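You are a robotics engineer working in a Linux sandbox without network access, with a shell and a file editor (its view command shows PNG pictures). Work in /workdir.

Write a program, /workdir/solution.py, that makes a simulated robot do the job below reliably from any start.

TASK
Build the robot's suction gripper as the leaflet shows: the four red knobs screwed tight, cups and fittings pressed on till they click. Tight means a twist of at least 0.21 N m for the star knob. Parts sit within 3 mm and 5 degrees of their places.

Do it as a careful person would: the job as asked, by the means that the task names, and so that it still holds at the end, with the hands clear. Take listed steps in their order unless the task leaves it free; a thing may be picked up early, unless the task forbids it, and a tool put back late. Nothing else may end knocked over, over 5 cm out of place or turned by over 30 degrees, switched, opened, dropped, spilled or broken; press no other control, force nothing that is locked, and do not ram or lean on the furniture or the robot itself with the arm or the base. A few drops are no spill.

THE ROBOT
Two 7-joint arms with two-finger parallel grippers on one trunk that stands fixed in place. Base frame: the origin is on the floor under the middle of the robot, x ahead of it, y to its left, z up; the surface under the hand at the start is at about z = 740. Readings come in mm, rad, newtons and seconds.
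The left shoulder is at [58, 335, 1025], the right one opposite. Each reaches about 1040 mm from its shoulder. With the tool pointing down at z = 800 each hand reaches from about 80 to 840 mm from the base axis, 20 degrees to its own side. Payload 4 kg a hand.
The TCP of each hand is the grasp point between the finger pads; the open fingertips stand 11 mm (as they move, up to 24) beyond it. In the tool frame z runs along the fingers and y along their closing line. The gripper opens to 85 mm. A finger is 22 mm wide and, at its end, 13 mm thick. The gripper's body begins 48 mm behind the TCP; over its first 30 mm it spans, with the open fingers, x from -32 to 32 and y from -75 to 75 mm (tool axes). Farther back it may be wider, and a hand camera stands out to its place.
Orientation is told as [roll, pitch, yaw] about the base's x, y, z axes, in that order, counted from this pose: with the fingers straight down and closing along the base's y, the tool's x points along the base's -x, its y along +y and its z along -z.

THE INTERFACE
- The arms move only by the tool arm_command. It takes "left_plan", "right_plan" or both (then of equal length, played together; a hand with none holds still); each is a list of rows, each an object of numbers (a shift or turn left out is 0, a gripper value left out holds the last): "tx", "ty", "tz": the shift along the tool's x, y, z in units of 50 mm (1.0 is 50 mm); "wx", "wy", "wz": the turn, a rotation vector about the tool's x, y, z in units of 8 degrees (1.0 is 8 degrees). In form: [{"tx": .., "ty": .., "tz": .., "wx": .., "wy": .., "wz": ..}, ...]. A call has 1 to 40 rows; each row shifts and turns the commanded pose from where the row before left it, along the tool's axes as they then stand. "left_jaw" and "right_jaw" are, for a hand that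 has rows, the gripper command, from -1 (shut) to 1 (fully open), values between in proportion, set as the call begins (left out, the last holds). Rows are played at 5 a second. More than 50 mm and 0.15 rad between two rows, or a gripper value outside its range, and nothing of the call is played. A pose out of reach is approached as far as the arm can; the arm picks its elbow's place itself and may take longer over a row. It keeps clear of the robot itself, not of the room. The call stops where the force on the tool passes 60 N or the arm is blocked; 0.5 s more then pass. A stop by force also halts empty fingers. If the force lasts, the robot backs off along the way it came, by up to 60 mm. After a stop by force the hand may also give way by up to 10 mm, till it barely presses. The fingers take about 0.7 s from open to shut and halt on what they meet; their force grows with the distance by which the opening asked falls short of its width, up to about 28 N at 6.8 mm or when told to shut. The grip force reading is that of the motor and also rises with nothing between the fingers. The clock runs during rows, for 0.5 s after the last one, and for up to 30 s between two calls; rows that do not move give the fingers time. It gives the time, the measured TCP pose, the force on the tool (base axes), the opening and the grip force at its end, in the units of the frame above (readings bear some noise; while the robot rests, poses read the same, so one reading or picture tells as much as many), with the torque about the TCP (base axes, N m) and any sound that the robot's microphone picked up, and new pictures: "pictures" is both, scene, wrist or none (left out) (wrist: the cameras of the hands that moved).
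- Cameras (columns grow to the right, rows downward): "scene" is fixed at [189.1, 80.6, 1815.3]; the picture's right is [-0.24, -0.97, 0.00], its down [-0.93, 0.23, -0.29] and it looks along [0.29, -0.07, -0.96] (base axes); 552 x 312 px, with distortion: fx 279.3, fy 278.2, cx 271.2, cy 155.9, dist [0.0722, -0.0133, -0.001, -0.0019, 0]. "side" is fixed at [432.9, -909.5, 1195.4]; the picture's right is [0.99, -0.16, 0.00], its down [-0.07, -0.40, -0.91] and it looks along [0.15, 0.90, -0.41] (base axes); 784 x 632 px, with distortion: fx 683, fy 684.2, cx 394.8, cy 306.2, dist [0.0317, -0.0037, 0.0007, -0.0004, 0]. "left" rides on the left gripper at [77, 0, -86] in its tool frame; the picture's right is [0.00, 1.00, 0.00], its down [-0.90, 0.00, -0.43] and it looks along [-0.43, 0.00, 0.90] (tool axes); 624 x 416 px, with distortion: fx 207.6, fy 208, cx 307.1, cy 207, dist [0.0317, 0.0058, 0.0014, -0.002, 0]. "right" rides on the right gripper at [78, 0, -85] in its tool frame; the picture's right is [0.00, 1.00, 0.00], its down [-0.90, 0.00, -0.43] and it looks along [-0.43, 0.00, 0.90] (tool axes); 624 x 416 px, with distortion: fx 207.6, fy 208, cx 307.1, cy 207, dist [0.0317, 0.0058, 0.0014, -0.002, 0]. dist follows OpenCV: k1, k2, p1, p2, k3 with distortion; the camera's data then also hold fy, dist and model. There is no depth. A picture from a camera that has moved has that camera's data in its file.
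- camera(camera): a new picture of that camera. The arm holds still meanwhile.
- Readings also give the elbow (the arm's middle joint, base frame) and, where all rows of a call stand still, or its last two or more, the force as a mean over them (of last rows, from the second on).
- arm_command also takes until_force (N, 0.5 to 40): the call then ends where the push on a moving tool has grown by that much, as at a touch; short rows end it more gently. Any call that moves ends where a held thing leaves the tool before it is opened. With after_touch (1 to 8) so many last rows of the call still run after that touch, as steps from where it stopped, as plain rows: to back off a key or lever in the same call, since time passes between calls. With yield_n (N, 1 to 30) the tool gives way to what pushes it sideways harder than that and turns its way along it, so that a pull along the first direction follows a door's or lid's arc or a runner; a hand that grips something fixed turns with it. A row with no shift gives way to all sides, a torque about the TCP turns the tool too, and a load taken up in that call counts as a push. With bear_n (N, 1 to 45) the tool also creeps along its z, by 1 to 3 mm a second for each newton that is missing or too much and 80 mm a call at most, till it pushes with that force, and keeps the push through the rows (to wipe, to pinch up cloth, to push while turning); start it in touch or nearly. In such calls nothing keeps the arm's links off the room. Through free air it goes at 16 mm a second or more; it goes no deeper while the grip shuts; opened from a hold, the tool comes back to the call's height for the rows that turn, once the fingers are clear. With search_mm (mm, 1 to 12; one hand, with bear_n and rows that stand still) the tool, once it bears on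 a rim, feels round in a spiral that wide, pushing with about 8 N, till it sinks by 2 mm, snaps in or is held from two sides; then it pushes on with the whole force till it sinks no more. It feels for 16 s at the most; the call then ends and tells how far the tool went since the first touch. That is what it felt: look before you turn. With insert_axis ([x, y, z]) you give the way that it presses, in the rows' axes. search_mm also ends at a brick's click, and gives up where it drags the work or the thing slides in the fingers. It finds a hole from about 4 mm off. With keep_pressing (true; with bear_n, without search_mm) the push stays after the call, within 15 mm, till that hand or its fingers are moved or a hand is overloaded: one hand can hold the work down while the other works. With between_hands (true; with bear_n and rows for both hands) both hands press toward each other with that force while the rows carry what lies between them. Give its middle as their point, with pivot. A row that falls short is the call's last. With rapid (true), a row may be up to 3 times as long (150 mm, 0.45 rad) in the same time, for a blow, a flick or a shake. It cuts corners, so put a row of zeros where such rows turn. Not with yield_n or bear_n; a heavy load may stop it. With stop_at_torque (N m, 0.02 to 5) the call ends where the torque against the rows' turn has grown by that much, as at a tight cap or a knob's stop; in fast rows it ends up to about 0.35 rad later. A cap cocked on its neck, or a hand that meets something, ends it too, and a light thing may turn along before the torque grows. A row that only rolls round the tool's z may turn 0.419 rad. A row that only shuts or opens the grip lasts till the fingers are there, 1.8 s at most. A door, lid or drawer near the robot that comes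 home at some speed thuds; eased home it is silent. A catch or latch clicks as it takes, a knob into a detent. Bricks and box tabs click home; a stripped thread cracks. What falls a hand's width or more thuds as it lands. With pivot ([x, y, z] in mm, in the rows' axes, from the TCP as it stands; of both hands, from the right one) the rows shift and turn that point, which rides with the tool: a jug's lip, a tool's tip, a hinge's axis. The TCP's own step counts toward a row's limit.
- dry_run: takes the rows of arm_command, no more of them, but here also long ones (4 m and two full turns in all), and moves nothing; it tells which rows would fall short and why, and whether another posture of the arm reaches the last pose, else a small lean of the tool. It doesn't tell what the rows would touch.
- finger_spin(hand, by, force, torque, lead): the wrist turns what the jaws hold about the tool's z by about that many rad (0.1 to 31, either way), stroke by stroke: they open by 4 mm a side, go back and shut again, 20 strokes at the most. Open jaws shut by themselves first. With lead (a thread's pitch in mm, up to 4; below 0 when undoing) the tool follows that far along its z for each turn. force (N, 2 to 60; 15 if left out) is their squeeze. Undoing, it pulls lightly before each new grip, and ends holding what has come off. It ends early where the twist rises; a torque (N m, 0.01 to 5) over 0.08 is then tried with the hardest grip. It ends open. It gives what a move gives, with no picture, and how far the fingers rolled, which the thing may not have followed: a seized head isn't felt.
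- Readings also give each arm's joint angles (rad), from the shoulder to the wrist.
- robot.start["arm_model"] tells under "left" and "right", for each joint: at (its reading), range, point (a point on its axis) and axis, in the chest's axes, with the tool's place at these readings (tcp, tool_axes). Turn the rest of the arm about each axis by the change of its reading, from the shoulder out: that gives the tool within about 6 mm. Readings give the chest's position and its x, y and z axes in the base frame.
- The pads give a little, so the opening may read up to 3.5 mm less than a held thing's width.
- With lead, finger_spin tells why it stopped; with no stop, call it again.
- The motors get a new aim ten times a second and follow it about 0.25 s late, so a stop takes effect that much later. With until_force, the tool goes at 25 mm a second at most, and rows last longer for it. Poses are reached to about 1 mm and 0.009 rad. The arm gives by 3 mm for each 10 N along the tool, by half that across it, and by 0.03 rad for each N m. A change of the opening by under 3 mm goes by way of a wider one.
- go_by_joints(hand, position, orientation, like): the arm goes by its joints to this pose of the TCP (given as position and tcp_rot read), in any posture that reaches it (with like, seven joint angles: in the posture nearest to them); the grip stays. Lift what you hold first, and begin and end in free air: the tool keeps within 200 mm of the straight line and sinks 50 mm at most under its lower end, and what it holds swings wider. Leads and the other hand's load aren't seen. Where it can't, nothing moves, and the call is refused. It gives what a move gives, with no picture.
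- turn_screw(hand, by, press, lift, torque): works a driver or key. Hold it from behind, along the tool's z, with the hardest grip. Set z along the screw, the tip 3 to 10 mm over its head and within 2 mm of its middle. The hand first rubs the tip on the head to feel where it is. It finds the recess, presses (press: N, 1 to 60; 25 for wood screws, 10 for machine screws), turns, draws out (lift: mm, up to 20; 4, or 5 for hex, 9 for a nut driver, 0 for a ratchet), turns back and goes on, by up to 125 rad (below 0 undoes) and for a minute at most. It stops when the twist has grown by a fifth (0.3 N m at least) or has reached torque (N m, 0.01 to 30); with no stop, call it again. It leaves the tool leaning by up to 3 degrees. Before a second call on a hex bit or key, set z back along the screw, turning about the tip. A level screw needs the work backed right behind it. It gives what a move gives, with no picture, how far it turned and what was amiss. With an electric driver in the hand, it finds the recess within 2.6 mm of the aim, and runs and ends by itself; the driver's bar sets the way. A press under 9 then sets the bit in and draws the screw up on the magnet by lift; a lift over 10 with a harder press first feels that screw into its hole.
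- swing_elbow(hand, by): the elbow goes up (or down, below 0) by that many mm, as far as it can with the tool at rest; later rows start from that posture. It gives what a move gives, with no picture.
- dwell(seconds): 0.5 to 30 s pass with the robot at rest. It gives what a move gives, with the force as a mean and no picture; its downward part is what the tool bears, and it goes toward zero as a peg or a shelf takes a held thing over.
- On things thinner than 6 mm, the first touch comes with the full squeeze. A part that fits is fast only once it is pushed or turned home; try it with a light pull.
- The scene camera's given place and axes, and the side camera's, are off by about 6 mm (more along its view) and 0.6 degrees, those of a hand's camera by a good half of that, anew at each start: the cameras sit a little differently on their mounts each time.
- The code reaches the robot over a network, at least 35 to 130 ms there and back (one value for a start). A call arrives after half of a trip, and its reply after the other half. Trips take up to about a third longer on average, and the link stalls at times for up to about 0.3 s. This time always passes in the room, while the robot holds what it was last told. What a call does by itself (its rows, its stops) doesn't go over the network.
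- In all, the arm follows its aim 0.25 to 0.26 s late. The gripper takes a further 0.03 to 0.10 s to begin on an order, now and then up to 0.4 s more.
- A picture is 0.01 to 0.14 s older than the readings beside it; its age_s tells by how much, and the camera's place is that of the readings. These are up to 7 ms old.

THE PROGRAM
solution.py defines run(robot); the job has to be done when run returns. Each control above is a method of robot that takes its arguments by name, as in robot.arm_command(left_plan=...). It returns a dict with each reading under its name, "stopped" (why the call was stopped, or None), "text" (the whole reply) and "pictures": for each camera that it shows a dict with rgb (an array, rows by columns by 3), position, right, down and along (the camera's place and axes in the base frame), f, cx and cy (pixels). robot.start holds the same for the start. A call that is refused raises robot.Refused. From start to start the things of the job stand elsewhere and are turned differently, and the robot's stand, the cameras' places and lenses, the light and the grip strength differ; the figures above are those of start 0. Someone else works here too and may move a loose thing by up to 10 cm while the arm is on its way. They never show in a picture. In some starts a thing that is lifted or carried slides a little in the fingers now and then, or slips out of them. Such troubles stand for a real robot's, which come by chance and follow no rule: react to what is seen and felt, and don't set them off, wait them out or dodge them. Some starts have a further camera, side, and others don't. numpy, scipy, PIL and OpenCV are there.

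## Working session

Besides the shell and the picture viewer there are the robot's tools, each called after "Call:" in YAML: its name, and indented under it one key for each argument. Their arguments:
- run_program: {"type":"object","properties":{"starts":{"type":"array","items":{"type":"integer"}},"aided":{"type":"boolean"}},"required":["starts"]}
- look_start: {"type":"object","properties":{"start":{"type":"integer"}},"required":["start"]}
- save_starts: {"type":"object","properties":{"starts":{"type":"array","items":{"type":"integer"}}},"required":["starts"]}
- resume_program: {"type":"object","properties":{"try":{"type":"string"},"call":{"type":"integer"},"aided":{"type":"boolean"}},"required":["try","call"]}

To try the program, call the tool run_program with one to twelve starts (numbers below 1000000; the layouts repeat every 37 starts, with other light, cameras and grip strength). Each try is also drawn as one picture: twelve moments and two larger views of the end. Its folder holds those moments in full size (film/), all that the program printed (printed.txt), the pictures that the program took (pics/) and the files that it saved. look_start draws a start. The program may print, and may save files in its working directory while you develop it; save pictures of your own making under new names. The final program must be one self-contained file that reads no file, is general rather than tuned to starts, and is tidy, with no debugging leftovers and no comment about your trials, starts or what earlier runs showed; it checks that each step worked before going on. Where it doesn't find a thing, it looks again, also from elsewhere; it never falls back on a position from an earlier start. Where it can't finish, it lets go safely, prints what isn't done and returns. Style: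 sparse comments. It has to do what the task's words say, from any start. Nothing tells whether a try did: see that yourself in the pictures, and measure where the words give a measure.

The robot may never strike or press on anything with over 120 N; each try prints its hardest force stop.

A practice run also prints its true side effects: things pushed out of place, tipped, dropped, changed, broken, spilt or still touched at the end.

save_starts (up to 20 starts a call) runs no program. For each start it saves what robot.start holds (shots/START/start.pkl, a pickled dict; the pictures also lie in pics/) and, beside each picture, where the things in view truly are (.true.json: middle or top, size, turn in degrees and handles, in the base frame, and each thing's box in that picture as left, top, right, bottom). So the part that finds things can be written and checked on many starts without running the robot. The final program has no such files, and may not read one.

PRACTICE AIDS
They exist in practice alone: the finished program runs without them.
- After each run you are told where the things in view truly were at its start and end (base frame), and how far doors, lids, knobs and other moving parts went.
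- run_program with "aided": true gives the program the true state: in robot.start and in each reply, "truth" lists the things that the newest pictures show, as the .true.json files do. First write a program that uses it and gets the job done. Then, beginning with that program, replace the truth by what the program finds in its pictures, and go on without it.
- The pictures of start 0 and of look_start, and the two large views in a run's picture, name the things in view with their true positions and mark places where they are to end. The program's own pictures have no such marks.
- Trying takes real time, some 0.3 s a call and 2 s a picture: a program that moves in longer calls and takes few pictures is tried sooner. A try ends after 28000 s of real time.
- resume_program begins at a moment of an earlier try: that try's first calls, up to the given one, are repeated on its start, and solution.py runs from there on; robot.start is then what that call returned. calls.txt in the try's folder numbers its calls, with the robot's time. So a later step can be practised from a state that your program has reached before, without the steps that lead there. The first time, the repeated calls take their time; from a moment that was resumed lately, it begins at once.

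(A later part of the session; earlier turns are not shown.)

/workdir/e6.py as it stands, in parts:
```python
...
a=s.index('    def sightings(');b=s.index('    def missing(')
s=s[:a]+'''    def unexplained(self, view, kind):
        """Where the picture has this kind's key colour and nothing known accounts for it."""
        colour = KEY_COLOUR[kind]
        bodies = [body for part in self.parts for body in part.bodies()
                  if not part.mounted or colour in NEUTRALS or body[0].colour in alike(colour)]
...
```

View /workdir/v/a.png

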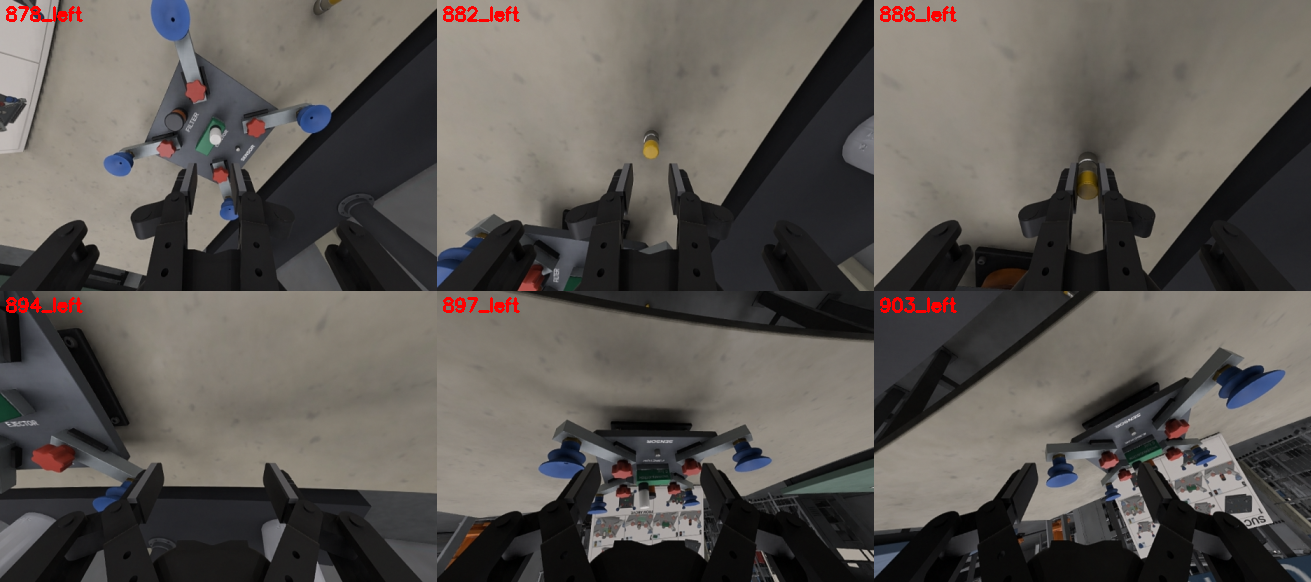

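```bash
cd /workdir && python - <<'EOF'
import cv2,numpy as np,glob
out=[]
for s in range(316,328):
    im=cv2.imread(f'runs/046_start{s}/film.png')[619:981,0:640]
    im=cv2.resize(im,None,fx=.72,fy=.72,interpolation=cv2.INTER_AREA);cv2.putText(im,str(s),(5,22),0,.7,(0,0,255),2);out.append(im)
cv2.imwrite('v/a.png',np.vstack([np.hstack(out[k:k+3]) for k in range(0,12,3)]))
EOF
cmp solution.py runs/046_start327/solution.py && echo "solution.py is the file that was tried"; python -m py_compile solution.py && grep -c 'debug\|truth\|pickle' solution.py; cat runs/046_start3*/printed.txt | grep -c 'slipped out'; grep -l 'slipped out' runs/046_start3*/printed.txt | wc -l; cat runs/046_start3*/printed.txt | grep -v 'sensor was found\|clear way' | sed -E 's/the [a-z]+ //' | sort | uniq -c
```

```text
solution.py is the file that was tried
0
16
6
      1 Not fitted: sensor.
      1 Stopping: too many attempts have failed.
     11 The gripper is built.
      1 cannot be got at; trying again.
      1 did not click; trying again.
      6 is not as it was; trying again.
      3 slid in the fingers; trying again.
     16 slipped out of the fingers; trying again.
      1 the knob's thread did not take; trying again.
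      2 was not gripped; trying again.
```

View /workdir/v/a.png

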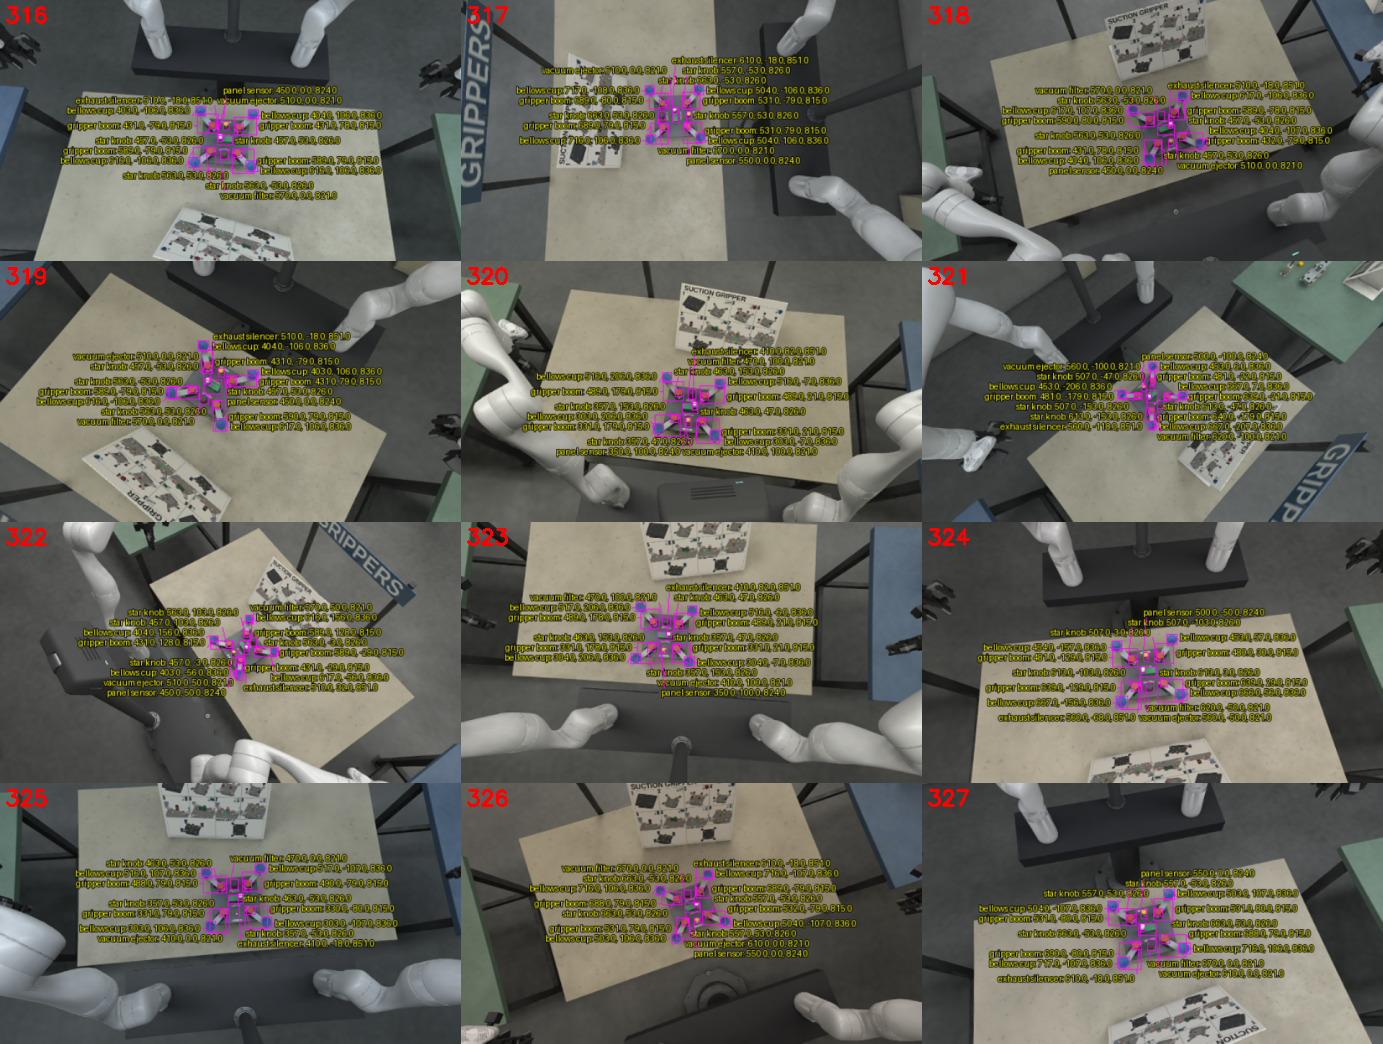

